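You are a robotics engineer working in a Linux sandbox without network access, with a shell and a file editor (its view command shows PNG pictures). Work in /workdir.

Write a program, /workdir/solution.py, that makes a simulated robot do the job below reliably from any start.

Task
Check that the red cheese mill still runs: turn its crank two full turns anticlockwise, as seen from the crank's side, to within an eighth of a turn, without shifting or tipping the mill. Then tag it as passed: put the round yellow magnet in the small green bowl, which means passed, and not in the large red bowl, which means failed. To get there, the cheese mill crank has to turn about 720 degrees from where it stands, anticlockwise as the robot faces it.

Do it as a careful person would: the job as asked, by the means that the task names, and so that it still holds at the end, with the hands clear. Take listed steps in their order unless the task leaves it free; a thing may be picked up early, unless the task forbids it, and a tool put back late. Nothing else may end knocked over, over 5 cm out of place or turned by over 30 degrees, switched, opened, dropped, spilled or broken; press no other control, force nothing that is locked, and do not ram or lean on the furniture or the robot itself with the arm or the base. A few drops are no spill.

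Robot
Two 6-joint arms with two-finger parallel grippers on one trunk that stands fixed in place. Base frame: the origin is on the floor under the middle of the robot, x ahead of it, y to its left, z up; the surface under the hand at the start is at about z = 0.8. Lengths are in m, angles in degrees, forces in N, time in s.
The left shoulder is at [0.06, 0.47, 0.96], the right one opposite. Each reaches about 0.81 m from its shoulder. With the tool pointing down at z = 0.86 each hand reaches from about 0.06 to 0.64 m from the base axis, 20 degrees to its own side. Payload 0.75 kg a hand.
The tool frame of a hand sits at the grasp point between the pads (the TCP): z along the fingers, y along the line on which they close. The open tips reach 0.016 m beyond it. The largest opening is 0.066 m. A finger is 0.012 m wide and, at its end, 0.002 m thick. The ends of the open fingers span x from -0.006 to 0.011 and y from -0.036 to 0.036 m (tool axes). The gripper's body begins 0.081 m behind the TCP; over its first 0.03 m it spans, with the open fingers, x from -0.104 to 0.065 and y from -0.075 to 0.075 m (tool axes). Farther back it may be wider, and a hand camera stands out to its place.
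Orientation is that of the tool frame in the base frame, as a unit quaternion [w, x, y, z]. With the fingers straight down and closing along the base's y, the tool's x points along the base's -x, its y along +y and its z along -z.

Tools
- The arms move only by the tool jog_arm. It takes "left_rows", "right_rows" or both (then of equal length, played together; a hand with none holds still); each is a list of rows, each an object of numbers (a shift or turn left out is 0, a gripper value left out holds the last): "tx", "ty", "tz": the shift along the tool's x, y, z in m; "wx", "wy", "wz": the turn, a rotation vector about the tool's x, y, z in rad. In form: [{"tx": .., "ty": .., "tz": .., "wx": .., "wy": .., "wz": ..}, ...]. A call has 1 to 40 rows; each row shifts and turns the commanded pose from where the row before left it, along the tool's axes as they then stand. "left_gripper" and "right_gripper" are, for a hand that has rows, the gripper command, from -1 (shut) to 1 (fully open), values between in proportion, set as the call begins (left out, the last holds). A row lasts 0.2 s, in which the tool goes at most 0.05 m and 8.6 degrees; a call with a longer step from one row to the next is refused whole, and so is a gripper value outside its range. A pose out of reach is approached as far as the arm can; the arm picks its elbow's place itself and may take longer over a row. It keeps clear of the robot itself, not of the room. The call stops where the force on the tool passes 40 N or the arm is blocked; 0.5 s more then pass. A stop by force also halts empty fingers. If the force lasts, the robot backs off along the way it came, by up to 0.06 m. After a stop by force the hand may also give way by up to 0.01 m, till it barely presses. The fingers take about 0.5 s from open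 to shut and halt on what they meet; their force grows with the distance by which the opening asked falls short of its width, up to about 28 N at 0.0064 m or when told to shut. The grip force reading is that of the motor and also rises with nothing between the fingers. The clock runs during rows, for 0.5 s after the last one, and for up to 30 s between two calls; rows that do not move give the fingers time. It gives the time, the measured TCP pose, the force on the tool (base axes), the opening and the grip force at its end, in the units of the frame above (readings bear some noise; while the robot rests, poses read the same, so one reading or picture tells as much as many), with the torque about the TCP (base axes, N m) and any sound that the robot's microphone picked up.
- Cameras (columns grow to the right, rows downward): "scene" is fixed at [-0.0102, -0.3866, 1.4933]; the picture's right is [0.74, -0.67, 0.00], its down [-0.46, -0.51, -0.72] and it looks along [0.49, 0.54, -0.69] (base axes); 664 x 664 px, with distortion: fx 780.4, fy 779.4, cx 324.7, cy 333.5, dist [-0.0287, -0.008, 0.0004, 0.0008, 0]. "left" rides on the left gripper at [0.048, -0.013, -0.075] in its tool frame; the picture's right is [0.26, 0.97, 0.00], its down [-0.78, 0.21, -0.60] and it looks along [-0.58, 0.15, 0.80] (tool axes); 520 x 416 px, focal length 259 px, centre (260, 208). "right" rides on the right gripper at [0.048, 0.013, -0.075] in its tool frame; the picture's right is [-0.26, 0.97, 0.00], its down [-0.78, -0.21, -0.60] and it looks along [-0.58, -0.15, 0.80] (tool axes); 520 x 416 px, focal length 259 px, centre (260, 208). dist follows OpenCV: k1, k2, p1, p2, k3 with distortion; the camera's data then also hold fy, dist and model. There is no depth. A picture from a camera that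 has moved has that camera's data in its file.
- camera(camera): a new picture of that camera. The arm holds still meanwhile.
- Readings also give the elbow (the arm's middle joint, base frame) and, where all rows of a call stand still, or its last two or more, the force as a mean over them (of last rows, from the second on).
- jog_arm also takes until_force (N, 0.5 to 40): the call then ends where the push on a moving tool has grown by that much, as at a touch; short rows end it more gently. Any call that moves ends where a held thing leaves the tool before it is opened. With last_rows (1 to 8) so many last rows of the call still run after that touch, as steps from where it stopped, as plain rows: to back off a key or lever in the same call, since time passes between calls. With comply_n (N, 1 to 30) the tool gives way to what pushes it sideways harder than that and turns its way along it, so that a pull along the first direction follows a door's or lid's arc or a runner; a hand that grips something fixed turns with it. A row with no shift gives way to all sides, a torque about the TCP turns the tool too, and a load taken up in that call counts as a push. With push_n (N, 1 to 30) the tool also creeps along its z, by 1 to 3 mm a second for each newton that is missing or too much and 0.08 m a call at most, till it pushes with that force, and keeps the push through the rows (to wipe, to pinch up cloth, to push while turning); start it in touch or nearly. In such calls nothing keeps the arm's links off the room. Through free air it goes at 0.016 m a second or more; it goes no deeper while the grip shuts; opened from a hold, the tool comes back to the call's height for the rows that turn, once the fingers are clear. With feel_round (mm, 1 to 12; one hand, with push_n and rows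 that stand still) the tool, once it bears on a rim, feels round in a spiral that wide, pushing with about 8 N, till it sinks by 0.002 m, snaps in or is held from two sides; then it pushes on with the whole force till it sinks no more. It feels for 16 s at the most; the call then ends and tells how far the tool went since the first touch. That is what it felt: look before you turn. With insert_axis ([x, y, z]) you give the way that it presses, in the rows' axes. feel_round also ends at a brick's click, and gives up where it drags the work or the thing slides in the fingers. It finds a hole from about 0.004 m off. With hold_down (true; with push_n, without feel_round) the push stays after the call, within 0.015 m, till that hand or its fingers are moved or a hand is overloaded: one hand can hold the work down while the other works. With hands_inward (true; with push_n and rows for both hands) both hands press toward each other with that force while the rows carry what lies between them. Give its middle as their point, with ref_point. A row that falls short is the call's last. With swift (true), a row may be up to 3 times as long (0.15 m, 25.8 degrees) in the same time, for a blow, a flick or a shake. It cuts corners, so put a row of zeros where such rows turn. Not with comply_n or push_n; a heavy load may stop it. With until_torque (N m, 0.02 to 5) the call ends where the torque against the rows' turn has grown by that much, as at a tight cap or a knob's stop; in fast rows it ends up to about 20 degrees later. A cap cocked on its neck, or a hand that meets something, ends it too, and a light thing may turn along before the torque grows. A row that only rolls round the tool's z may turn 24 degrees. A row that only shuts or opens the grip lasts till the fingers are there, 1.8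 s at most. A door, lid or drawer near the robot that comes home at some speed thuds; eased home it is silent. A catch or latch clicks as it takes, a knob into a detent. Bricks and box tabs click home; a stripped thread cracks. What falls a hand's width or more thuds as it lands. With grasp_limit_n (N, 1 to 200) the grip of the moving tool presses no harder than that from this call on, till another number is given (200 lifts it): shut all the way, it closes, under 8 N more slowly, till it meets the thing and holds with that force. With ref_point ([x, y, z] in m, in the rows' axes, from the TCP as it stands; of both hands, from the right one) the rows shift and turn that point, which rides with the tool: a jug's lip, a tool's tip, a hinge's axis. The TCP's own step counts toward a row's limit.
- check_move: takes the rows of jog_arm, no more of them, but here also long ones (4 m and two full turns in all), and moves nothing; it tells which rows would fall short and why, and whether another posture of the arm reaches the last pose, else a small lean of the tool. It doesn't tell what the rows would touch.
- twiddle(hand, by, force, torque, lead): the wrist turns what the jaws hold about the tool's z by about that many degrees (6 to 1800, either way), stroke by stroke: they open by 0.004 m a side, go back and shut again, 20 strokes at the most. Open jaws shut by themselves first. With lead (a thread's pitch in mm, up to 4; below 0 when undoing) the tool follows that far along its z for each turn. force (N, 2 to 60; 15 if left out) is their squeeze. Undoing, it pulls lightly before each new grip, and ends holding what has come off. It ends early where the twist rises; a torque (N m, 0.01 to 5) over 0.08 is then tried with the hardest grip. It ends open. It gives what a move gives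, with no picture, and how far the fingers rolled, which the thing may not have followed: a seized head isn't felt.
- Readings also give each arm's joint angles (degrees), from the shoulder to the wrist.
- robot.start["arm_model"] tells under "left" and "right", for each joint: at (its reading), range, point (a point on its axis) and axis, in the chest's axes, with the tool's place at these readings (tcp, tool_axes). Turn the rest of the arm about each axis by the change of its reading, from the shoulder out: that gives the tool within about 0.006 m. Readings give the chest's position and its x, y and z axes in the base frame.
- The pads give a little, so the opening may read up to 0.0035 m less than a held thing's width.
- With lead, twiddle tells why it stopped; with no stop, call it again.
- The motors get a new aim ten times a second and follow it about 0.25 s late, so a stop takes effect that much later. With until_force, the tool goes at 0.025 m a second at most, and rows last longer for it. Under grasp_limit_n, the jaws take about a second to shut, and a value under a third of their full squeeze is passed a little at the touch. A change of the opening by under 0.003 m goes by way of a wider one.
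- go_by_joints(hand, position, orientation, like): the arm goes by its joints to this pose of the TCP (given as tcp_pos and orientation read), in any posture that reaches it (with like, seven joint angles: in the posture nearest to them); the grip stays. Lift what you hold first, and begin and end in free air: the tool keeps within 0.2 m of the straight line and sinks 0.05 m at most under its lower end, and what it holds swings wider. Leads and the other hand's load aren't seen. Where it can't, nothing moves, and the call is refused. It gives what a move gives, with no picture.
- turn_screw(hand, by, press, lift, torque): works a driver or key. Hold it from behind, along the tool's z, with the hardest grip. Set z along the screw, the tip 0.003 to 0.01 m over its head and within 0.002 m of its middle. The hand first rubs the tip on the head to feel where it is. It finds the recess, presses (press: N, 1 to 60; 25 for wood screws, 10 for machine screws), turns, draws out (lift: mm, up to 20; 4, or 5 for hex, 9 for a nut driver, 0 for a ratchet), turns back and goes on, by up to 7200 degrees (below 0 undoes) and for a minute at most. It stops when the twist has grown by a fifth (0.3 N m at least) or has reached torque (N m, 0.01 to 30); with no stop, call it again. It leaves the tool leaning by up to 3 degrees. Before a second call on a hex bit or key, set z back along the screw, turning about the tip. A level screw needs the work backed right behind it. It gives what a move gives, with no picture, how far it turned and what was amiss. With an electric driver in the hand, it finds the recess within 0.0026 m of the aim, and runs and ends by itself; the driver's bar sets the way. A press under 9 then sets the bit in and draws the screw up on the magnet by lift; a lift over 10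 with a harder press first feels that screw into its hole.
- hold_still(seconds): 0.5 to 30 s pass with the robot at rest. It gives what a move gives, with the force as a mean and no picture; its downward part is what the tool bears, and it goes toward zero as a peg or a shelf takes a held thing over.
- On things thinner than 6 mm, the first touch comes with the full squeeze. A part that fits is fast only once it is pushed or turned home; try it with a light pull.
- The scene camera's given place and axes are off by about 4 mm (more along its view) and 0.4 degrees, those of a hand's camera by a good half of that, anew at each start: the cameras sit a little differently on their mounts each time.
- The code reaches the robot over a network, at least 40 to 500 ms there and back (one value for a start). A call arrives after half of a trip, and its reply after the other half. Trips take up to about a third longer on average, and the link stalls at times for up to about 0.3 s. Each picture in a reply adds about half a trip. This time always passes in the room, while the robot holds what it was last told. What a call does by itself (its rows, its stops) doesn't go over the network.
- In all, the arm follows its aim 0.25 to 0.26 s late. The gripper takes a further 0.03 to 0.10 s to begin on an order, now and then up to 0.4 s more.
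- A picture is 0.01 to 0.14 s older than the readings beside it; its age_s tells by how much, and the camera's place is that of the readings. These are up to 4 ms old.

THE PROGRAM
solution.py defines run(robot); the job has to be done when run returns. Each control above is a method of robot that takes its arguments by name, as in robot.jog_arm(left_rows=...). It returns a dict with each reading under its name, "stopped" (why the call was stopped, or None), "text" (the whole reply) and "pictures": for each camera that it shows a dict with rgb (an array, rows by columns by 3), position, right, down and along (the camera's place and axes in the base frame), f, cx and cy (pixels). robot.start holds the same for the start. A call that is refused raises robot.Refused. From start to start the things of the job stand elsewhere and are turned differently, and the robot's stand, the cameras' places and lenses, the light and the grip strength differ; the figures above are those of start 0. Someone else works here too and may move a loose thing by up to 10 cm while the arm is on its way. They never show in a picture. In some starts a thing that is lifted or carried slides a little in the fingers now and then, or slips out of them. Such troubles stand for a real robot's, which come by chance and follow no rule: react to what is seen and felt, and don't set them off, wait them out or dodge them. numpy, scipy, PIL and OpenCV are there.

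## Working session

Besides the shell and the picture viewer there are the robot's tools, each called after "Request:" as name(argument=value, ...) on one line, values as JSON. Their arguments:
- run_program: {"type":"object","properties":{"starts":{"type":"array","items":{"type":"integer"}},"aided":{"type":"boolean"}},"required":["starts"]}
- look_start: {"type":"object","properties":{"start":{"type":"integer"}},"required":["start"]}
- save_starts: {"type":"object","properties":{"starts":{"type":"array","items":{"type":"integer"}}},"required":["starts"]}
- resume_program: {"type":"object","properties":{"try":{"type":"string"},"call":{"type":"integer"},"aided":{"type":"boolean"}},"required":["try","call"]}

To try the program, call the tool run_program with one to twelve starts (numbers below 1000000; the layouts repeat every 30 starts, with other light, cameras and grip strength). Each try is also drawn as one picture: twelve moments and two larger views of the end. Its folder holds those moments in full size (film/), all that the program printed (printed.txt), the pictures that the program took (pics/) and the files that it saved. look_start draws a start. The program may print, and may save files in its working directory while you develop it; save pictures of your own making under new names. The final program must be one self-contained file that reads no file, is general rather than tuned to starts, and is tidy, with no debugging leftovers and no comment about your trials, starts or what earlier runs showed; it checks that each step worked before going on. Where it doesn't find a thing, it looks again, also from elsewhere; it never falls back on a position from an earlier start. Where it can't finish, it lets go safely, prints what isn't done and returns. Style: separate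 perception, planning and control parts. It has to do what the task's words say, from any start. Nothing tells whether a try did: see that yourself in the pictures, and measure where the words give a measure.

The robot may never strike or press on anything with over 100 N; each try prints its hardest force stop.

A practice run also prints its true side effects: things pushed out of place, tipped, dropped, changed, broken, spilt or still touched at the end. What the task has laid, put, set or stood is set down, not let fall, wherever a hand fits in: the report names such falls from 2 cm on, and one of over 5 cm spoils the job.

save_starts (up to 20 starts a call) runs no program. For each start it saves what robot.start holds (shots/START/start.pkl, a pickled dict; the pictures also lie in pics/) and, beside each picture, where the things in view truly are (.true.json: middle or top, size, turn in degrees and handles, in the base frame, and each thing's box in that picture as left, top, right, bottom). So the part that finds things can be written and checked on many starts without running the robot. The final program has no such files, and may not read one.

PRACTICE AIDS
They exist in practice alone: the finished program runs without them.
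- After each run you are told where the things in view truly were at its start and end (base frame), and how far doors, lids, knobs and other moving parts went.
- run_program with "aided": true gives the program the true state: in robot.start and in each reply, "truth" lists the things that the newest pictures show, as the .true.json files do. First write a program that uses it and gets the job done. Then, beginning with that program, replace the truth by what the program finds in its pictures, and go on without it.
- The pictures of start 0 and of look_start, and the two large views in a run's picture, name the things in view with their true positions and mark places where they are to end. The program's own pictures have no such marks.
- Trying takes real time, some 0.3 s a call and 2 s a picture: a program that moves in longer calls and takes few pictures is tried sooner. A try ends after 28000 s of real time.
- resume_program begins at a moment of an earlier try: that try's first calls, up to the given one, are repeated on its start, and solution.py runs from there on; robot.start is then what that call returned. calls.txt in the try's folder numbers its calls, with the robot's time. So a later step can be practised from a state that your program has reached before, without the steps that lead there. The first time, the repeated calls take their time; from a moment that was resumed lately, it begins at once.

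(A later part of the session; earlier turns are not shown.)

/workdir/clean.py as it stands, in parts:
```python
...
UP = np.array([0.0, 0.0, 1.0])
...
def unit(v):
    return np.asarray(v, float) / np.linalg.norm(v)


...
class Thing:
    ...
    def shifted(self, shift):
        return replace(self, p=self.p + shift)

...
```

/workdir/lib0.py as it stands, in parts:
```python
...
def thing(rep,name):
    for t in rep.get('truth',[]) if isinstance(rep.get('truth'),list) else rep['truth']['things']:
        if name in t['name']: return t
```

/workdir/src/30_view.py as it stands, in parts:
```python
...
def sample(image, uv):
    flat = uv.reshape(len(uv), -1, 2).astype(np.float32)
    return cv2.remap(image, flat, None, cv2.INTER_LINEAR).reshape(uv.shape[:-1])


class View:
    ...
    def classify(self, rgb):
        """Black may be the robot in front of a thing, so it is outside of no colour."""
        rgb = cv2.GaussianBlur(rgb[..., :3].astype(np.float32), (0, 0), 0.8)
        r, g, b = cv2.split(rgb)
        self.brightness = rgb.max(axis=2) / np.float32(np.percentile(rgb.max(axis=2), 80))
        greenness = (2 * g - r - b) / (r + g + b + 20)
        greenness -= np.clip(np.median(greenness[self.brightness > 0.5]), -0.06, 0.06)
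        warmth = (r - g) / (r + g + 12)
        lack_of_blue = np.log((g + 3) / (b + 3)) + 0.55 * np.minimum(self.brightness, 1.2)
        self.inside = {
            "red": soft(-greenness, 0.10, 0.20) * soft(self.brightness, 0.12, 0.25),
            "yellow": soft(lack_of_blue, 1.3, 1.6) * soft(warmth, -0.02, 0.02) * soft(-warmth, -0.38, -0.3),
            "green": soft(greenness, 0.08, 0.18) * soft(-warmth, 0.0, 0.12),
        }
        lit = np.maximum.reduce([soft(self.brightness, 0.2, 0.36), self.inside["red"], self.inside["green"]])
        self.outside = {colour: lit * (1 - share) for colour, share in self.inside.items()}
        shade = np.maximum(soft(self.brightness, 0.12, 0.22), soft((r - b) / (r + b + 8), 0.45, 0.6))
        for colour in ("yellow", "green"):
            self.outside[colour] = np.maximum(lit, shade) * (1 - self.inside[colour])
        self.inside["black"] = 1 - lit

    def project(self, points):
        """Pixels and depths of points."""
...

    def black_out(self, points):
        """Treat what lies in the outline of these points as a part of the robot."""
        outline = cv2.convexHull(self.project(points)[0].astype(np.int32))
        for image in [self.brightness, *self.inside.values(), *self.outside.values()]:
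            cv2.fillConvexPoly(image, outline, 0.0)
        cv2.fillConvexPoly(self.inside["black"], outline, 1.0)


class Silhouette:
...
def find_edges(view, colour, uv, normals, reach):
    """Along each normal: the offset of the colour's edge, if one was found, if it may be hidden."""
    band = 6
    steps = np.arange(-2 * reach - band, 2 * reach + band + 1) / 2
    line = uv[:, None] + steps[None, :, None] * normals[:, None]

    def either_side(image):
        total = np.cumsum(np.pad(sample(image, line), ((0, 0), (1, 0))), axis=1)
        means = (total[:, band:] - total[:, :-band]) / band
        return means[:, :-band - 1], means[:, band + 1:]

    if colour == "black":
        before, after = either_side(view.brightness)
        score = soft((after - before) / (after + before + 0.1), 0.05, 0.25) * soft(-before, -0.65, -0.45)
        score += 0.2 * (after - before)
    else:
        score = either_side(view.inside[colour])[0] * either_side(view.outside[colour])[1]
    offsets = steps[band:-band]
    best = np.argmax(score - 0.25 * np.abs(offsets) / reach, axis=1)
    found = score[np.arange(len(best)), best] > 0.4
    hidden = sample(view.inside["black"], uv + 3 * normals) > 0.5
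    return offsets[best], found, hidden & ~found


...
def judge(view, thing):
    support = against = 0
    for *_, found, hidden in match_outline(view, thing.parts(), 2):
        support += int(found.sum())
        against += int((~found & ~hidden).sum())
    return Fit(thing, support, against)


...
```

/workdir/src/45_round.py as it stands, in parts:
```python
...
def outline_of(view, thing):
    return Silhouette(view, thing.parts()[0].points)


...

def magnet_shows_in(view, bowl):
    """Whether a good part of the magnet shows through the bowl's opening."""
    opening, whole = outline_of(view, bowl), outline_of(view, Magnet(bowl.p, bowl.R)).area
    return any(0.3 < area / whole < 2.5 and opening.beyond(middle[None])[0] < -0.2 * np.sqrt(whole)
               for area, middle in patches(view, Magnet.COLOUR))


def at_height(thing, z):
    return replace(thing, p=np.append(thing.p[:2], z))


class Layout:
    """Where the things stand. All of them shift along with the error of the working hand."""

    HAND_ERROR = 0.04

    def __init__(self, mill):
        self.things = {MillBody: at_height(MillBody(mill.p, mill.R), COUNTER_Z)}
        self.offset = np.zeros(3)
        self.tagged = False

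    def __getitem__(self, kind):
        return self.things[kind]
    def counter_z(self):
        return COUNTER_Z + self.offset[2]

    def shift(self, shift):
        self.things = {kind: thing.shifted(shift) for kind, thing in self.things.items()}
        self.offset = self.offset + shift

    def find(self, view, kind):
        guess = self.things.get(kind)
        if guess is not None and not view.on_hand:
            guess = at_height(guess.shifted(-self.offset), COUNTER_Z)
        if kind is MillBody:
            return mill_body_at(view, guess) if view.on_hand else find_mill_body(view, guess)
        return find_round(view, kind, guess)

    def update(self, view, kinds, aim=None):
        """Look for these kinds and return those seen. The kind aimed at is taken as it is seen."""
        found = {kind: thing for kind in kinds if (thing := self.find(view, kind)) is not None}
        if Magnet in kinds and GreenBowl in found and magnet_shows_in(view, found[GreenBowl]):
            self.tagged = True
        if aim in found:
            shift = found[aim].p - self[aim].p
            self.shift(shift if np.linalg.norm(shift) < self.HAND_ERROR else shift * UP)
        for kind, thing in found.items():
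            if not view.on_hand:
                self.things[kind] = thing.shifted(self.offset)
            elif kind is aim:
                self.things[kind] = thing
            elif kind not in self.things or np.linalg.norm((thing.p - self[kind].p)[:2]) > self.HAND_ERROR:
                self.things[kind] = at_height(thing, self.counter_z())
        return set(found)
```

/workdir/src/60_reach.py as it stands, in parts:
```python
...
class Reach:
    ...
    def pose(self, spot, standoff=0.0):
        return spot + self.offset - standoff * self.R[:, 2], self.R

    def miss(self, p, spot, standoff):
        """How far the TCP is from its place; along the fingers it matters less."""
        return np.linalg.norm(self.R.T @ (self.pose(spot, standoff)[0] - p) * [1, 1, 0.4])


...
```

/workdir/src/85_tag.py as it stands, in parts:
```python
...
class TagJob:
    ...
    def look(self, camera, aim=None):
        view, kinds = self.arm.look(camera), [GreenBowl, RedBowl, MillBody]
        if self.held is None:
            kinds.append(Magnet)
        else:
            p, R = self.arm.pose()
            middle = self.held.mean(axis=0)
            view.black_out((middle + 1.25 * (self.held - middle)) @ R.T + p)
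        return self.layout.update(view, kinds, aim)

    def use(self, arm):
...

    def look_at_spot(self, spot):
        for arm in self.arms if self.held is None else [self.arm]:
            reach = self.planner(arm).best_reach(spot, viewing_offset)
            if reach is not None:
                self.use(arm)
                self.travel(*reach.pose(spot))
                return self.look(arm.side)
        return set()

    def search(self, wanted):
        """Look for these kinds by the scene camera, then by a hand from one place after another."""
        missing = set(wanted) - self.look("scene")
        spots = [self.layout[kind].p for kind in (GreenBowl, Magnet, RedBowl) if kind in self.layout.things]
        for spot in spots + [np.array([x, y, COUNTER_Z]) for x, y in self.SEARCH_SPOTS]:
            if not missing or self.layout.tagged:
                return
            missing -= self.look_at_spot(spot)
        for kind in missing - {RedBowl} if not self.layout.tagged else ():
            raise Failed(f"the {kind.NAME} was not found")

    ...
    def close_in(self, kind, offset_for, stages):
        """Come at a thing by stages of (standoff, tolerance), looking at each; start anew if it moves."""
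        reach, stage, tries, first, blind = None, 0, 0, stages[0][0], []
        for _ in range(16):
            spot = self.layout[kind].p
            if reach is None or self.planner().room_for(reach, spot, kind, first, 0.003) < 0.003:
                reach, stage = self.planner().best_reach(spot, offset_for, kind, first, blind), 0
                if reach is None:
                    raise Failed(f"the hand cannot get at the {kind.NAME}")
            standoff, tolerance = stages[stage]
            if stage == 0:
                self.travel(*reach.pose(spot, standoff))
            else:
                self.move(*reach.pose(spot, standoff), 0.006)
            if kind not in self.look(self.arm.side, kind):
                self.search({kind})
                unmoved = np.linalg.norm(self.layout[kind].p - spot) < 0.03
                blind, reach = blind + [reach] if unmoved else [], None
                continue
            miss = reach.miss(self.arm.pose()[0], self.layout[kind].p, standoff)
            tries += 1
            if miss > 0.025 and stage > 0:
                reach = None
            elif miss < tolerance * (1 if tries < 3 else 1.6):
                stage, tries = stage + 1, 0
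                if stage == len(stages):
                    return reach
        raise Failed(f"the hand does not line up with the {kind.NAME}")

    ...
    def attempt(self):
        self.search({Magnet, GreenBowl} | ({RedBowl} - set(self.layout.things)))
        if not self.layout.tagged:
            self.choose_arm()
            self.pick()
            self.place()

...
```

```bash
cd /workdir && cat src/50_kin.py src/55_crankplan.py src/60_reach.py
```

```text
# ======================================================================================
# Planning: kinematics
# ======================================================================================

JOINTS = [0, 1, 3, 4, 5, 6]


class Kinematics:
    """One arm in the base frame. Joints: waist, shoulder, elbow, forearm roll, pitch, roll."""

    def __init__(self, start, side):
        model = start["arm_model"][side]
        chest, origin = np.array(start["chest axes"]).T, np.array(start["chest position"])
        self.limits = np.array(model["range"])[JOINTS]
        self.points = np.array(model["point"])[JOINTS] @ chest.T + origin
        self.axes = np.array([unit(chest @ model["axis"][j]) for j in JOINTS])
        self.tcp = chest @ model["tcp"] + origin
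        self.tool = Rotation.from_matrix(chest @ np.array(model["tool_axes"]).T).as_matrix()
        self.points, self.axes, self.tcp, self.tool = self.chain(-np.array(model["at"])[JOINTS])
        self.shoulder, self.elbow, self.wrist = self.points[[1, 2, 4]]
        self.upper_arm = np.linalg.norm(self.elbow - self.shoulder)
        self.forearm = np.linalg.norm(self.wrist - self.elbow)
        self.wrist_in_tool = self.tool.T @ (self.wrist - self.tcp)

    def chain(self, q):
        """The joints' points and axes and the tool's pose at the joint angles q."""
        R, shift = np.eye(3), np.zeros(3)
        steps = Rotation.from_rotvec(self.axes * np.radians(q)[:, None]).as_matrix()
        points, axes = [], []
        for point, axis, step in zip(self.points, self.axes, steps):
            points.append(R @ point + shift)
            axes.append(R @ axis)
            shift = shift + R @ (point - step @ point)
            R = R @ step
        return np.array(points), np.array(axes), R @ self.tcp + shift, R @ self.tool

    def forward(self, q):
        return self.chain(q)[2:]

    def wrist_of(self, p, R):
        return p + R @ self.wrist_in_tool

    def inverse(self, p, R, flipped):
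        """Joint angles with the wrist pitched down or (flipped) up; None if it is too far."""
        reach = self.wrist_of(p, R) - self.shoulder
        cosine = (reach @ reach - self.upper_arm ** 2 - self.forearm ** 2) / (2 * self.upper_arm * self.forearm)
        if abs(cosine) > 1:
            return None
        a, upper, fore = self.axes, self.elbow - self.shoulder, self.wrist - self.elbow
        waist = signed_angle(np.cross(a[1], UP), reach, a[0])
        elbow = np.degrees(np.arccos(cosine)) - signed_angle(upper, fore, a[2])
        shoulder = signed_angle(upper + turn(a[2], elbow) @ fore, turn(a[0], -waist) @ reach, a[1])
        rest = (turn(a[0], waist) @ turn(a[1], shoulder + elbow)).T @ R @ self.tool.T
        pitch = np.degrees(np.arccos(np.clip(a[5] @ rest @ a[5], -1, 1))) * (-1 if flipped else 1)
        twist = signed_angle(turn(a[4], pitch) @ a[5], rest @ a[5], a[3])
        roll = signed_angle(a[4], (turn(a[3], twist) @ turn(a[4], pitch)).T @ rest @ a[4], a[5])
        return np.array([waist, shoulder, elbow, twist, pitch, roll])

    def allows(self, q, margin=3.0):
        return q is not None and bool(((q > self.limits[:, 0] + margin) & (q < self.limits[:, 1] - margin)).all())

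    def line(self, q, p, R):
        """The joint path that takes the tool straight from q to a pose; None if there is none.

        A joint that would pass its limit by a few degrees stays at the limit.
        """
        p0, R0 = self.forward(q)
        spin = Rotation.from_matrix(R0.T @ R).as_rotvec()
        count = int(max(np.linalg.norm(p - p0) / 0.02, angle_between(R0, R) / 5)) + 1
        path = [q]
        for share in np.arange(1, count + 1) / count:
            R_now = R0 @ Rotation.from_rotvec(share * spin).as_matrix()
            q_now = self.inverse(p0 + share * (p - p0), R_now, q[4] < 0)
            if q_now is None:
                return None
            q_now = path[-1] + wrap(q_now - path[-1])
            if not self.allows(q_now, -8.0) or np.abs(q_now - path[-1]).max() > 45:
                return None
            path.append(np.clip(q_now, self.limits[:, 0] + 3, self.limits[:, 1] - 3))
        return path[1:]


def leaning(azimuth, lean):
    """A tool that leans from straight down toward a compass direction, fingers side by side."""
    return turn(UP, azimuth) @ turn([0, 1, 0], -lean) @ np.diag([-1.0, 1.0, -1.0])


# ======================================================================================
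# Planning: the crank
# ======================================================================================

ROLL_LIMIT = 171.0
MIDDLE_ROLL = -25.0
FORK_MIDDLE, OFF_FINGER, ON_FINGER = 0.0, 0.011, 0.021


def knob_place(angle, side):
    """Where the knob is to lie in the tool frame, side being its place between the fingers.

    The finger slides a little outward while the knob rises and inward after it has passed the top,
    so that the friction between them steadies the mill instead of twisting it.
    """
    return np.array([0.005 * np.cos(np.radians(angle + 15)), side, 0.0])


class CrankPlanner:
    """Leads the open fingers round the crank's circle, by the wrist's joints alone if it can."""

    def __init__(self, kinematics, mill, q):
        self.kinematics, self.mill, self.roll = kinematics, mill, q[5]
        self.p, self.R = kinematics.forward(q)
        self.wrist = kinematics.wrist_of(self.p, self.R)

    def knob_in_hand(self, standoff=0.0):
        return self.R.T @ (self.mill.knob(self.mill.angle) + standoff * self.mill.axis() - self.p)

    def miss(self, standoff):
        """How far the fork is from standing so far before the knob."""
        return np.linalg.norm(self.knob_in_hand(standoff) - knob_place(self.mill.angle, FORK_MIDDLE))

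    def wrist_on_shaft(self, standoff=0.0):
        length = np.linalg.norm([0, ON_FINGER, 0] - self.kinematics.wrist_in_tool)
        return self.mill.hub() + self.mill.axis() * (np.sqrt(length ** 2 - Mill.CRANK_RADIUS ** 2) + standoff)

    def wrist_astray(self):
        miss = self.mill.R.T @ (self.wrist - self.wrist_on_shaft())
        return abs(miss[0]) > 0.007 or np.linalg.norm(miss[1:]) > 0.022

    def knob_astray(self):
        """How far the knob lies outward of its place on the finger."""
        return self.knob_in_hand()[0] - knob_place(self.mill.angle, ON_FINGER)[0]

    def joints(self, angle, in_hand, wrist, near_roll, standoff=0.0):
        """Joint angles that have the knob at in_hand, and the roll that would set the finger square.

        Where a joint's limit is in the way, the roll stops at it or the wrist yields toward the knob.
        """
        kinematics, mill = self.kinematics, self.mill
        own = frame(in_hand - kinematics.wrist_in_tool, [1, 0, 0])
        knob = mill.knob(angle) + standoff * mill.axis()
        for give in np.arange(0.0, 0.061, 0.005):
            place, lead, square = wrist + give * mill.radial(angle), 0.0, None
            for _ in range(2):
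                R = frame(knob - place, mill.radial(angle + lead)) @ own.T
                q = kinematics.inverse(place - R @ kinematics.wrist_in_tool, R, flipped=True)
                if q is None:
                    raise Failed("the crank is out of reach")
                roll = near_roll + wrap(q[5] - near_roll)
                square = roll if square is None else square
                q[5] = np.clip(roll, -ROLL_LIMIT, ROLL_LIMIT)
                lead = q[5] - roll
            if kinematics.allows(q):
                return q, square
        raise Failed("the crank is out of reach")

    def fork_before_knob(self, standoff):
        """With the roll that leaves room for a stroke."""
        in_hand = knob_place(self.mill.angle, FORK_MIDDLE)
        return [self.joints(self.mill.angle, in_hand, self.wrist_on_shaft(standoff), MIDDLE_ROLL, standoff)[0]]

    def let_go(self):
        """Take the finger off the knob."""
        x, y, z = self.knob_in_hand()
        return [self.joints(self.mill.angle, np.array([x, min(y, OFF_FINGER), z]), self.wrist, self.roll)[0]]

    def reseat(self):
        """Put the finger right while it is off the knob, so that it does not drag the mill."""
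        wrist = self.wrist_on_shaft() if self.wrist_astray() else self.wrist
        in_hand = knob_place(self.mill.angle, OFF_FINGER)
        return self.let_go() + [self.joints(self.mill.angle, in_hand, wrist, self.roll)[0]]

    def push(self, step):
        """The path that pushes the knob on, the angle that it reaches, and if the roll has run out."""
        path, roll, astray = [], self.roll, np.array([self.knob_astray(), 0, 0])
        for share in np.linspace(0, 1, 7)[1:]:
            angle = self.mill.angle + share * step
            q, roll = self.joints(angle, knob_place(angle, ON_FINGER) + (1 - share) * astray, self.wrist, roll)
            path.append(q)
            if roll > ROLL_LIMIT:
                break
        return path, angle, roll > ROLL_LIMIT


# ======================================================================================
# Planning: reaching among the things
# ======================================================================================

PICK_OPENING, RELEASE_OPENING = 0.054, 0.036
FINGERTIP = np.array([[-0.004, 0.0, 0.016], [0.009, 0.0, 0.016]])
BOWL_WALL = np.array([[0.45, 0.0], [0.7, 0.28], [1.0, 1.0]])
BOWL_HALF_THICKNESS = 0.003
MILL_BALLS = np.array([[0, -0.03, 0.0, 0.06], [0, -0.03, 0.06, 0.035], [0, -0.03, 0.09, 0.035],
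                       [0, -0.03, 0.148, 0.05], [0, 0.01, 0.148, 0.05], [0, 0.05, 0.148, 0.05],
                       [0, 0.015, 0.215, 0.052], [-0.056, 0, 0.125, 0.03], [-0.088, 0, 0.088, 0.028]])


def block(low, high):
    steps = [np.linspace(a, b, int((b - a) / 0.02) + 2) for a, b in zip(low, high)]
    return np.stack(np.meshgrid(*steps), axis=-1).reshape(-1, 3)


HAND_BODY = np.vstack([block((-0.03, -0.075, -0.11), (0.03, 0.075, -0.08)),
                       block((-0.125, -0.025, -0.14), (-0.05, 0.025, -0.085)),
                       block((0.04, -0.025, -0.1), (0.065, 0.025, -0.075)),
                       block((-0.04, -0.045, -0.23), (0.04, 0.045, -0.11))])


def finger_points(opening):
    """Both fingers in the tool frame; they widen and thicken behind their tips."""
    return np.array([[0.0025 + across * min(0.0065 + 0.4 * back, 0.03),
                      side * (opening / 2 + outer * min(0.002 + 0.32 * back, 0.022)), 0.016 - back]
                     for back in np.arange(0, 0.1, 0.004)
                     for across in (-1, 0, 1) for outer in (0, 1) for side in (-1, 1)])


def distance_to(thing, points):
    """The least distance between the points and a bowl or the mill, with its crank hanging down."""
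    if isinstance(thing, MillBody):
        return (cdist(points, thing.place(MILL_BALLS[:, :3])) - MILL_BALLS[:, 3]).min()
    x, y, z = (points - thing.p).T
    flat, wall = np.column_stack([np.hypot(x, y), z]), BOWL_WALL * [thing.RADIUS, thing.HEIGHT]
    gaps = []
    for start, side in zip(wall, np.diff(wall, axis=0)):
        along = np.clip((flat - start) @ side / (side @ side), 0, 1)
        gaps.append(np.linalg.norm(flat - start - along[:, None] * side, axis=1).min())
    return min(gaps) - BOWL_HALF_THICKNESS


def room(layout, p, R, fingers, into=None):
    """The hand's distance from the things and the counter; the fingers may go into one of them.

    Nothing is known of the space behind the farthest thing, so a wall is taken to stand there.
    """
    body, fingers = HAND_BODY @ R.T + p, fingers @ R.T + p
    hand = np.vstack([body, fingers])
    wall = max(thing.p[0] + thing.RADIUS for thing in layout.things.values())
    gaps = [wall - hand[:, 0].max(), (body if into else hand)[:, 2].min() - layout.counter_z()]
    gaps += [distance_to(thing, body if kind is into else hand)
             for kind, thing in layout.things.items() if kind is not Magnet]
    return min(gaps)


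def pick_offset(lean):
    """From the magnet's foot to the TCP, with the fingertips just over the counter; and a cost."""
    tips = FINGERTIP @ leaning(0, lean).T
    return np.array([-tips[:, 0].mean(), 0, 0.001 - tips[:, 2].min()]), 0.00015 * abs(lean)


def place_offset(lean, held):
    """From the bowl's foot to the TCP, with the held points as deep in it as the fingers allow."""
    R, bowl = leaning(0, lean), GreenBowl(np.zeros(3), np.eye(3))
    magnet = held @ R.T
    points = np.vstack([magnet, finger_points(RELEASE_OPENING) @ R.T])
    foot = np.append(magnet[:, :2].mean(axis=0), magnet[:, 2].min())
    for height in np.arange(0.009, 0.06, 0.001):
        for ahead in np.sign(lean) * np.array([0.0, 0.004, 0.008, 0.012]):
            offset = np.array([ahead, 0, height]) - foot
            if distance_to(bowl, points + offset) > 0.004:
                return offset, height
    raise Failed("the hand does not fit into the bowl")


def viewing_offset(lean):
    """From a spot on the counter to a TCP from which the camera sees it past the fingers."""
    return leaning(0, lean) @ [0.02, 0, -0.25], 0.0002 * abs(lean - 15)


@dataclass(frozen=True)
class Reach:
    """How the tool comes at a spot: along the fingers, to end at an offset from it."""
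    R: np.ndarray
    offset: np.ndarray
    merit: float

    def pose(self, spot, standoff=0.0):
        return spot + self.offset - standoff * self.R[:, 2], self.R

    def miss(self, p, spot, standoff):
        """How far the TCP is from its place; along the fingers it matters less."""
        return np.linalg.norm(self.R.T @ (self.pose(spot, standoff)[0] - p) * [1, 1, 0.4])


class ReachPlanner:
    """Plans poses and routes for one arm, wrist pitched down, that keep the hand off the things."""

    LEANS = (0, 10, -10, 20, -20, 25, -25, 30, -30, 35, -35, 40, -40, 45, -45, 50, 55)
    LEAST_ROOM, AMPLE_ROOM = 0.006, 0.03

    def __init__(self, kinematics, layout, fingers):
        self.kinematics, self.layout, self.fingers = kinematics, layout, fingers

    def joints(self, p, R, spare=0.008):
        """Joint angles for a pose, with so much of the arm's length to spare; or None."""
        arm = self.kinematics
        if np.linalg.norm(arm.wrist_of(p, R) - arm.shoulder) > arm.upper_arm + arm.forearm - spare:
            return None
        q = arm.inverse(p, R, flipped=False)
        return q if arm.allows(q, 8.0) and q[4] > 12 else None

    def room_for(self, reach, spot, into, standoff, spare=0.008):
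        """The least room on the way in from the standoff; -1 if the arm cannot go it."""
        poses = [reach.pose(spot, back) for back in np.linspace(0, standoff, 3)]
        if any(self.joints(p, R, spare) is None for p, R in poses):
            return -1.0
        return min(room(self.layout, p, R, self.fingers, into) for p, R in poses)

    def best_reach(self, spot, offset_for, into=None, standoff=0.0, unlike=()):
        """The reach with the most room, the least cost and the least twisted wrist; or None.

        At the magnet the fingers had best close along the counter, whose edge could catch one of them.
        """
        best = None
        for lean in self.LEANS:
            offset, cost = offset_for(lean)
            for azimuth in range(-180, 180, 10):
                reach = Reach(leaning(azimuth, lean), turn(UP, azimuth) @ offset, 0.0)
                q = self.joints(*reach.pose(spot))
                if q is None or any(angle_between(reach.R, other.R) < 18 for other in unlike):
                    continue
                merit = -cost - 0.00004 * (abs(q[3]) + abs(q[5]))
                if into is Magnet:
                    merit -= 0.015 * np.sin(np.radians(azimuth)) ** 2
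                if best is None or merit > best.merit:
                    free = self.room_for(reach, spot, into, standoff)
                    merit -= max(self.AMPLE_ROOM - free, 0) ** 2 / self.AMPLE_ROOM * 1.5
                    if free > self.LEAST_ROOM and (best is None or merit > best.merit):
                        best = replace(reach, merit=merit)
        return best

    def route(self, start, p, R):
        """A joint path to a pose, drawn back at both ends as far as it takes to pass the things."""
        arm, end = self.kinematics, self.joints(p, R, 0.0)
        if end is None:
            return None
        for lift in np.arange(0.0, 0.21, 0.02):
            legs = [arm.line(q, p - lift * R[:, 2], R) for q in (start, end) for p, R in [arm.forward(q)]]
            if None in legs:
                continue
            crossing = np.linspace(legs[0][-1], legs[1][-1], 25)
            if min(room(self.layout, *arm.forward(q), self.fingers) for q in crossing) > 0.02:
                return legs[0] + legs[1][::-1] + [end]
        return None
```

```bash
cd /workdir && cat src/70_arm.py src/80_crank.py dev.py; cat sn.sh; cat t9.py; cat t14.py; cat t12.py
```

```text
# ======================================================================================
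# Control: one arm
# ======================================================================================

FULL_OPENING = 0.066
DEAD_BAND = np.array([0.2, 1.0, 0.48, 0.22, 0.25, 0.22])
MOST_ROWS = 40


class Arm:
    """Moves one arm along joint paths, allowing for the dead band that friction gives each joint."""

    def __init__(self, robot, side):
        self.robot, self.side = robot, side
        self.kinematics = Kinematics(robot.start, side)
        self.rest = (np.array([0.2, 0.3 if side == "left" else -0.33, 1.1]), leaning(0, 0))
        self.reply = robot.start
        self.reset_command()

    def reading(self, name):
        return self.reply[f"{self.side}_{name}"]

    def pose(self):
        w, x, y, z = self.reading("orientation")
        return np.array(self.reading("tcp_pos")), Rotation.from_quat([x, y, z, w]).as_matrix()

    def joints(self):
        """From the pose where that agrees with the joint readings, as it is read more finely."""
        read = np.array(self.reading("joint angles"))[JOINTS]
        solved = self.kinematics.inverse(*self.pose(), read[4] < 0)
        return solved if solved is not None and np.abs(solved - read).max() < 1 else read

    def opening(self):
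        return self.reading("gripper_width")

    def look(self, camera):
        return View(self.robot.camera(camera=camera)["pictures"][camera], camera)

    def reset_command(self):
        self.command = self.joints()
        self.slack = np.zeros(6)

    def call(self, control, **arguments):
        """After a stop the robot commands the pose that it has got to."""
        try:
            self.reply = control(**arguments)
        except self.robot.Refused as refusal:
            raise Failed(f"a move of the {self.side} arm was refused: {refusal}") from refusal
        if self.reply["stopped"]:
            self.reset_command()
            raise Failed(f"the {self.side} arm was stopped: {self.reply['stopped']}")

    def jog(self, commands, **options):
        """Play commanded joint angles as rows."""
        rows, (p, R) = [], self.kinematics.forward(self.command)
        for q in commands:
            p_next, R_next = self.kinematics.forward(q)
            step = np.append(R.T @ (p_next - p), Rotation.from_matrix(R.T @ R_next).as_rotvec())
            rows.append(dict(zip(("tx", "ty", "tz", "wx", "wy", "wz"), map(float, step))))
            p, R = p_next, R_next
        lag = self.command - self.joints()
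        self.call(self.robot.jog_arm, **{f"{self.side}_rows": rows}, **options)
        self.command = commands[-1]
        self.slack = np.clip(self.slack + self.command - self.joints() - lag, -DEAD_BAND, DEAD_BAND)

    def subdivide(self, start, path, step, angle):
        """Split a joint path so that the tool goes at most step and turns at most angle in a row."""
        fine = []
        for q in path:
            (p0, R0), (p1, R1) = self.kinematics.forward(start), self.kinematics.forward(q)
            swing = max(angle_between(R0, R1), np.abs(q - start).max() / 1.3)
            count = int(max(np.linalg.norm(p1 - p0) / step, swing / angle)) + 1
            fine += [start + (q - start) * k / count for k in range(1, count + 1)]
            start = q
        return fine

    def follow(self, path, step=0.021):
        """Go through a list of joint angles, the tool going at most step in a row."""
        here = self.joints()
        slack, sag = self.slack, self.command - here - self.slack
        commands = []
        for q in self.subdivide(here, path, step, 6.0):
            slack = np.clip(slack + 25 * DEAD_BAND * (q - here), -DEAD_BAND, DEAD_BAND)
            commands.append(q + sag + slack)
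            here = q
        commands = self.subdivide(self.command, commands, 0.04, 7.5)
        for first in range(0, len(commands), MOST_ROWS):
            self.jog(commands[first:first + MOST_ROWS])

    def line_to(self, p, R):
        path = self.kinematics.line(self.joints(), p, R)
        if path is None:
            raise Failed(f"the {self.side} arm cannot go straight to {np.round(p, 2)}")
        return path

    def move(self, p, R, step=0.021):
        self.follow(self.line_to(p, R), step)

    def change_posture(self, p, R, flipped):
        """Go to a pose by the joints, as is needed to flip the wrist."""
        q = self.kinematics.inverse(p, R, flipped)
        x, y, z, w = Rotation.from_matrix(R).as_quat().tolist()
        self.call(self.robot.go_by_joints, hand=self.side, position=p.tolist(), orientation=[w, x, y, z],
                  like=np.insert(q, 2, 0.0).tolist())
        self.reset_command()
        if np.abs(self.command - q).max() > 15:
            raise Failed(f"the {self.side} arm did not change its posture")
        self.command = q

    def touch_down(self):
        """Creep along the fingers till they bear lightly on what is before them."""
        (p, R), before, slack = self.kinematics.forward(self.command), self.pose()[0], self.slack
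        self.jog([self.command] * 8, push_n=2.0)
        self.command = self.kinematics.inverse(p + self.pose()[0] - before, R, self.command[4] < 0)
        self.slack = slack

    def grip(self, opening):
        order = float(np.clip(2 * opening / FULL_OPENING - 1, -1, 1))
        self.jog([self.command] * 3, **{f"{self.side}_gripper": order})


# ======================================================================================
# Control: turning the crank
# ======================================================================================

class CrankJob:
    """Turns the crank in strokes, each as long as the wrist can roll, and looks after every step."""

    STEP = 30.0
    CLOSE_ENOUGH = 6.0
    ALLOWED_ERROR = 20.0
    MOST_STROKES = 10
    CLEAR = 0.065
    STAGING = (np.array([0.26, 0.15, 1.06]), leaning(0, 65))
    VIEWPOINTS = [(np.array([0.26, y, z]), leaning(azimuth, 65))
                  for y, z, azimuth in ((0.15, 0.97, 0), (0.05, 0.97, -10), (0.25, 0.97, 5), (0.1, 1.03, 0))]

    def __init__(self, arm):
        self.arm = arm
        self.mill = self.first = None

    def turned(self):
        return 0.0 if self.first is None else self.mill.angle - self.first.angle

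    def left_to_turn(self):
        return WANTED_TURN - self.turned()

    def planner(self):
        return CrankPlanner(self.arm.kinematics, self.mill, self.arm.joints())

    def go_to(self, pose):
        self.arm.follow([self.arm.kinematics.inverse(*pose, flipped=True)])

    def track(self, expected, within):
        """Look at the mill again. False if it or its crank does not show."""
        mill = find_mill(self.arm.look(self.arm.side), self.mill, expected, within)
        self.mill = mill or self.mill
        return mill is not None

    def watch(self, expected, within):
        if not self.track(expected, within):
            raise Failed("the crank is not where it should be")

    def survey(self):
        """Find the mill from well back, looking along the counter from several places."""
        for pose in self.VIEWPOINTS:
            self.go_to(pose)
            if self.track(0.0 if self.mill is None else self.mill.angle, 180):
                return
        raise Failed("the mill's crank was not found")

    def engage(self):
        """Bring the open fingers round the knob by stages, each of them checked by a look."""
        for standoff, step, tolerance in ((self.CLEAR, 0.021, 0.02), (0.045, 0.008, 0.01), (0.0, 0.006, 0.014)):
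            for _ in range(3):
                self.arm.follow(self.planner().fork_before_knob(standoff), step)
                self.watch(self.mill.angle, 60)
                miss = self.planner().miss(standoff)
                if miss < tolerance or (miss > 0.03 and standoff < self.CLEAR):
                    break
            if miss >= tolerance:
                raise Failed("the fingers do not line up with the knob")

    def stroke(self):
        roll_has_run_out = False
        while not roll_has_run_out and self.left_to_turn() > self.CLOSE_ENOUGH:
            planner = self.planner()
            if abs(planner.knob_astray()) > 0.0045 or planner.wrist_astray():
                self.arm.follow(planner.reseat(), 0.004)
                self.watch(self.mill.angle, 20)
            before = self.mill.angle
            path, angle, roll_has_run_out = self.planner().push(min(self.STEP, self.left_to_turn()))
            self.arm.follow(path, 0.006)
            self.watch(angle, 20)
            if not roll_has_run_out and self.mill.angle - before < 0.3 * (angle - before):
                raise Failed("the crank does not follow the finger")

    def disengage(self):
        """Take the finger off the knob and draw back along the shaft."""
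        planner = self.planner()
        ahead = (planner.p - self.mill.hub()) @ self.mill.axis()
        if ahead < 0.03:
            self.arm.move(planner.p + 0.008 * planner.R[:, 1], planner.R, 0.004)
        p, R = self.arm.pose()
        self.arm.move(p + max(self.CLEAR - ahead, 0.0) * self.mill.axis(), R, 0.008)

    def turn(self):
        trouble = "too many strokes"
        for _ in range(self.MOST_STROKES):
            try:
                self.engage()
                self.stroke()
            except Failed as failure:
                trouble = failure
            self.disengage()
            if not self.track(self.mill.angle, 180):
                self.survey()
            if self.left_to_turn() < -2 * self.ALLOWED_ERROR:
                raise Failed("the crank went too far")
            if self.left_to_turn() < self.ALLOWED_ERROR:
                return
        raise Failed(trouble)

    def run(self):
        """The fingers can only point level at the mill with the wrist flipped."""
        self.arm.change_posture(*self.STAGING, flipped=True)
        try:
            self.survey()
            self.first = self.mill
            self.turn()
            self.survey()
        finally:
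            self.go_to(self.STAGING)
            self.arm.change_posture(*self.arm.rest, flipped=False)
        shift = np.linalg.norm((self.mill.hub() - self.first.hub())[:2])
        if shift > 0.02:
            print(f"The mill stands {shift:.2f} m from where it was.")




# ---- development wrapper (not part of the final program)
import pickle as _pk, traceback as _tb, time as _time
np.set_printoptions(precision=4, suppress=True, linewidth=200)
_LOG = []; _TXT = []; _ST = {}
def note(*a): _TXT.append(' '.join(str(x) for x in a))
def _truth(name):
    for t in _ST.get('truth') or []:
        if name in t['name']: return t
class _Spy:
    def __init__(s, r): s._r = r; s.start = r.start; s.Refused = r.Refused; s.n = 0
    def __getattr__(s, name):
        def call(**kw):
            rep = getattr(s._r, name)(**kw); s.n += 1
            if rep.get('truth'): _ST['truth'] = rep['truth']
            if 'clock' in rep: _ST['clock'] = rep['clock']
            _ST['n'] = s.n
            _LOG.append(dict(n=s.n, call=name, args=kw, reply=rep))
            if rep.get('stopped'): note('  STOP', s.n, rep['stopped'])
            if 'sound' in rep.get('text', '').lower() or 'hear' in rep.get('text', '').lower():
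                note('  SOUND', s.n, [l for l in rep['text'].split('\n') if 'sound' in l.lower() or 'hear' in l.lower()])
            return rep
        return call
def _after(cls, name, fn):
    old = getattr(cls, name)
    def new(self, *a, **k):
        out = old(self, *a, **k); fn(self, out, *a, **k); return out
    setattr(cls, name, new)
def _track(job, ok, expected, within):
    c, m = _truth('crank'), _truth('rotary')
    if job.mill is None: return note('track failed')
    P = job.planner(); w = P.wrist - P.wrist_on_shaft()
    note(f"#{_ST['n']} t={_ST['clock']:.0f} {'' if ok else 'LOST '}exp {expected:.0f} seen {job.mill.angle:.1f}", f"true {c['now']}" if c else '', 'knob', np.round(P.knob_in_hand() * 1000), 'wrist', np.round(job.mill.R.T @ w * 1000),
         'roll', round(job.arm.joints()[5]), (m['centre'][:2], m['yaw'], m['tilt']) if m else '')
_after(CrankJob, 'track', _track)
def _look(job, seen, camera, aim=None):
    s = f"#{_ST['n']} t={_ST['clock']:.0f} {camera} " + ','.join(sorted(k.__name__ for k in seen)) + f" off {np.round(job.layout.offset*1000)} w {job.arm.opening()}"
    for k, n in ((Magnet, 'magnet'), (GreenBowl, 'ramekin'), (RedBowl, 'mixing')):
        t = _truth(n)
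        if k in job.layout.things:
            p = job.layout[k].p - job.layout.offset
            s += f" {k.__name__[0]} {np.round(p[:2], 3)}" + (f" err {np.round((p[:2] - t['centre'][:2]) * 1000)}" if t else '')
    r = _ST.get('reach')
    if aim in seen and r is not None:
        d = r.pose(job.layout[aim].p)[0] - job.arm.pose()[0]
        s += f" | to go tool {np.round(r.R.T @ d * 1000)} dz {d[2]*1000:.0f} F {job.arm.reading('wrist_force')} z {job.arm.pose()[0][2]}"
    note(s, 'TAGGED' if job.layout.tagged else '')
_after(TagJob, 'look', _look)
def _reach(pl, r, spot, offset_for, into=None, standoff=0.0, unlike=()):
    _ST['reach'] = r
    if r is None: return note('  no reach', into and into.__name__)
    az = np.degrees(np.arctan2(-r.R[0, 1], r.R[1, 1])); lean = np.degrees(np.arcsin(-r.R[2, 0]))
    note('  reach', 'L' if pl.kinematics.shoulder[1] > 0 else 'R', into and into.__name__, f"az {az:.0f} lean {-lean:.0f} merit {r.merit*1000:.0f} room {pl.room_for(r, spot, into, standoff)*1000:.0f} cost {offset_for(-lean)[1]*1000:.0f}")
_after(ReachPlanner, 'best_reach', _reach)
_after(Arm, 'grip', lambda a, o, opening: note(f"  #{_ST['n']} grip {opening} -> {a.opening()}", a.pose()[0], a.reading('wrist_force')))
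_after(Arm, 'touch_down', lambda a, o: note(f"  #{_ST['n']} touch", a.pose()[0], a.reading('wrist_force'), a.reply['text'][:0]))
def _init(self, *a): Exception.__init__(self, *a); note('  FAILED', *a)
Failed.__init__ = _init
if _SKIP_CRANK:
    def _nocrank(self):
        self.mill = self.first = Mill(np.array([0.56, 0.15, 0.8]), np.eye(3), 0.0)
        for cam in ('left', 'scene'):
            b = find_mill_body(View(self.arm.robot.start['pictures'][cam], cam))
            if b is not None: self.mill = self.first = Mill(b.p, b.R, 0.0)
    CrankJob.run = _nocrank
_run = run
def run(robot):
    t0 = _time.process_time()
    try: _run(_Spy(robot))
    except Exception: print(_tb.format_exc())
    finally:
        note('cpu', _time.process_time() - t0)
        _pk.dump((robot.start, _LOG), open('log.pkl', 'wb')); open('notes.txt', 'w').write('\n'.join(_TXT) + '\n')
#!/bin/bash
for r in "$@"; do echo "== $r"; sed -E 's/ M \[.*(\| to go)/ \1/; s/ R \[[^]]*\]( err \[[^]]*\])?//; s/stopped in row//; s/; the commanded pose.*//' runs/$r/notes.txt | cut -c1-190; done
from dbg import *
run=sys.argv[1];ns=[int(x) for x in sys.argv[2:]];ims=[]
for n,v,rgb,tr in shots(run):
    if n in ns:
        im=rgb
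        for k in (Magnet,GreenBowl):
            im=draw(v,im,find_round(v,k))[...,::-1]
        im=im[...,::-1].copy();cv2.putText(im,str(n),(5,20),0,0.7,(255,255,255),2);ims.append(im)
tile(ims,3)
from dbg import *
D=pickle.load(open('tagdata2.pkl','rb'))
ims=[]
for K,nm in ((Magnet,'magnet'),(GreenBowl,'ramekin')):
    A=[]
    for name,cam,pic,tr in D:
        v=View(pic,cam);t=[t for t in tr if nm in t['name']];f=find_round(v,K)
        if t and t[0]['centre'][2]>0.822: continue
        if f is None:
            if t:
                uv,d=v.project(np.array(t[0]['centre']))
                if v.shows(uv,10) and d>0:
                    h=int(K.RADIUS*v.focal[0]/d*2+8);im=cv2.resize(cv2.getRectSubPix(pic['rgb'][...,::-1].copy(),(2*h,2*h),tuple(map(float,uv))),(150,150));cv2.putText(im,nm[0]+name[-10:],(2,12),0,0.45,(255,255,255));ims.append(im)
            continue
        j=judge(v,f);e=np.linalg.norm(f.p[:2]-t[0]['centre'][:2]) if t else 9
        if e>0.03: print('BAD',name,nm,f.p,e)
        A.append([j.agreement(),j.support/len(outline_of(v,f).uv),e])
    print(nm,len(A),np.percentile(A,[0,5,50,100],axis=0).T)
print(len(ims));tile(ims[:70],10)
from dbg import *
import glob,os
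D=[]
for d in sorted(glob.glob('runs/01[1-9]_*')):
    run=os.path.basename(d);st,log=pickle.load(open(d+'/log.pkl','rb'));k=0
    for e in log:
        if e['call']=='camera' and e['reply'].get('truth'):
            c=e['args']['camera'];tr=e['reply']['truth']
            if run[:3]=='013' and e['n']<97: continue
            k+=1
            if k>16: break
            D.append((f"{run}#{e['n']}",c,e['reply']['pictures'][c],tr))
pickle.dump(D,open('tagdata2.pkl','wb'));print(len(D))
```

```bash
cd /workdir && cp -r src src_bak14 && python3 - <<'EOF'
import re
def sub(f,a,b):
    s=open(f).read(); assert s.count(a)==1,(f,a,s.count(a)); open(f,'w').write(s.replace(a,b))
# 1
sub('src/85_tag.py','''    def look_at_spot(self, spot):
        for arm in self.arms if self.held is None else [self.arm]:''','''    def look_at_spot(self, spot, arms):
        for arm in arms:''')
sub('src/85_tag.py','def search(self, wanted):','def search(self, wanted, arms):')
sub('src/85_tag.py','missing -= self.look_at_spot(spot)','missing -= self.look_at_spot(spot, arms)')
sub('src/85_tag.py','self.search({kind})','self.search({kind}, [self.arm])')
sub('src/85_tag.py','''self.search({Magnet, GreenBowl} | ({RedBowl} - set(self.layout.things)))''','''self.search({Magnet, GreenBowl} | ({RedBowl} - set(self.layout.things)), self.arms)''')
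# 2
sub('src/85_tag.py','''        view, kinds = self.arm.look(camera), [GreenBowl, RedBowl, MillBody]
        if self.held is None:
            kinds.append(Magnet)
        else:
            p, R = self.arm.pose()
            middle = self.held.mean(axis=0)
            view.black_out((middle + 1.25 * (self.held - middle)) @ R.T + p)
        return self.layout.update(view, kinds, aim)
''','''        kinds = [GreenBowl, RedBowl, MillBody] + ([Magnet] if self.held is None else [])
        return self.layout.update(self.arm.look(camera), kinds, aim)
''')
sub('src/30_view.py','''
    def black_out(self, points):
        """Treat what lies in the outline of these points as a part of the robot."""
        outline = cv2.convexHull(self.project(points)[0].astype(np.int32))
        for image in [self.brightness, *self.inside.values(), *self.outside.values()]:
            cv2.fillConvexPoly(image, outline, 0.0)
        cv2.fillConvexPoly(self.inside["black"], outline, 1.0)
''','')
sub('src/30_view.py','''        self.inside["black"] = 1 - lit
''','''        magnet = cv2.dilate(self.inside["yellow"], np.ones((5, 5)))
        self.outside["green"] *= 1 - magnet
        self.cover = {"black": 1 - lit, "red": 1 - lit, "yellow": 1 - lit, "green": np.maximum(1 - lit, magnet)}
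''')
sub('src/30_view.py','''        """Black may be the robot in front of a thing, so it is outside of no colour."""''',
'''        """Black may be the robot in front of a thing, and yellow the magnet in front of the green bowl."""''')
sub('src/30_view.py','sample(view.inside["black"], uv + 3 * normals)','sample(view.cover[colour], uv + 3 * normals)')
# 3
s=open('src/45_round.py').read()
i=s.index('    def update(self, view, kinds, aim=None):')
s=s[:i]+'''    def update(self, view, kinds, aim=None):
        """Look for these kinds and return those seen."""
        found = {kind: thing for kind in kinds if (thing := self.find(view, kind)) is not None}
        if Magnet in kinds and GreenBowl in found and magnet_shows_in(view, found[GreenBowl]):
            self.tagged = True
        if view.on_hand:
            return self.take_hand_view(view, found, aim)
        self.things.update({kind: thing.shifted(self.offset) for kind, thing in found.items()})
        return set(found)

    def take_hand_view(self, view, found, aim):
        """The kind aimed at is taken as it is seen; a poor sight of another overrules nothing."""
        misses = {kind: thing.p - self[kind].p for kind, thing in found.items() if kind in self.things}
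        agreeing = {kind for kind, miss in misses.items() if np.linalg.norm(miss[:2]) < self.HAND_ERROR}
        taken = {kind for kind, thing in found.items() if kind not in misses or shows_clearly(view, thing)}
        error = np.zeros(3)
        if aim in found:
            self.shift(misses[aim] if aim in agreeing else misses[aim] * UP)
            self.things[aim] = found[aim]
            agreeing.add(aim)
        elif agreeing:
            error = np.mean([misses[kind] for kind in agreeing], axis=0)
        for kind in taken - {aim}:
            self.things[kind] = at_height(found[kind].shifted(-error), self.counter_z())
        return agreeing | taken
'''
s=s.replace('HAND_ERROR = 0.04','HAND_ERROR = 0.03')
s=s.replace('''def magnet_shows_in(''','''def shows_clearly(view, thing):
    """Whether the view looks well down on the thing and shows most of its outline."""
    steep = unit(view.origin - thing.p)[2] > np.sin(np.radians(25))
    return steep and judge(view, thing).support > 0.55 * len(outline_of(view, thing).uv)


def magnet_shows_in(''')
open('src/45_round.py','w').write(s)
# 4
sub('src/60_reach.py','np.arange(0.009, 0.06, 0.001)','np.arange(0.013, 0.06, 0.001)')
sub('src/60_reach.py','points + offset) > 0.004','points + offset) > 0.005')
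EOF
grep -n '"black"' src/*.py; ./build.sh tag; cat dbg.py; python3 t12.py; time python3 t14.py
```

```text
src/20_things.py:45:        ("black", lathe(2, FOOT, [(0.001, RADIUS), (0.0165, RADIUS)])),
src/20_things.py:60:        return super().parts() + [Part("black", self.knob_points(self.angle), in_front=True)]
src/30_view.py:48:        self.cover = {"black": 1 - lit, "red": 1 - lit, "yellow": 1 - lit, "green": np.maximum(1 - lit, magnet)}
src/30_view.py:119:    if colour == "black":
src/40_find.py:56:    offsets, found, _ = find_edges(view, "black", knob.uv, knob.normals, 4)
from clean import *
import pickle,sys
np.set_printoptions(precision=3,suppress=True,linewidth=200)
def draw(v,rgb,thing):
    im=rgb[...,::-1].copy()
    if thing is not None:
        for _,own,free,off,found,hid in match_outline(v,thing.parts(),2):
            for u,f,h in zip(own.uv[free],found,hid): cv2.circle(im,tuple(np.round(u).astype(int)),1,(0,255,0) if f else (255,0,0) if h else (0,255,255),-1)
    return im
def tile(ims,cols,out='v.png',s=1):
    H=max(i.shape[0] for i in ims);W=max(i.shape[1] for i in ims)
    ims=[cv2.copyMakeBorder(i,0,H-i.shape[0],0,W-i.shape[1],0) for i in ims]
    while len(ims)%cols: ims.append(np.zeros_like(ims[0]))
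    cv2.imwrite(out,cv2.resize(np.vstack([np.hstack(ims[i:i+cols]) for i in range(0,len(ims),cols)]),None,fx=s,fy=s,interpolation=cv2.INTER_AREA))
def shots(run,cam=None):
    st,log=pickle.load(open(f'runs/{run}/log.pkl','rb'))
    for e in log:
        if e['call']=='camera' and cam in (None,e['args']['camera']):
            c=e['args']['camera'];p=e['reply']['pictures'][c];yield e['n'],View(p,c),p['rgb'],e['reply'].get('truth')
227
magnet 163 [[0.792 0.924 1.    1.   ]
 [0.381 0.803 1.    1.   ]
 [0.    0.002 0.006 0.018]]
ramekin 145 [[0.678 0.726 0.942 1.   ]
 [0.358 0.49  0.753 1.   ]
 [0.001 0.003 0.006 0.025]]
62
real	0m44.132s
user	0m42.712s
sys	0m1.382s
```

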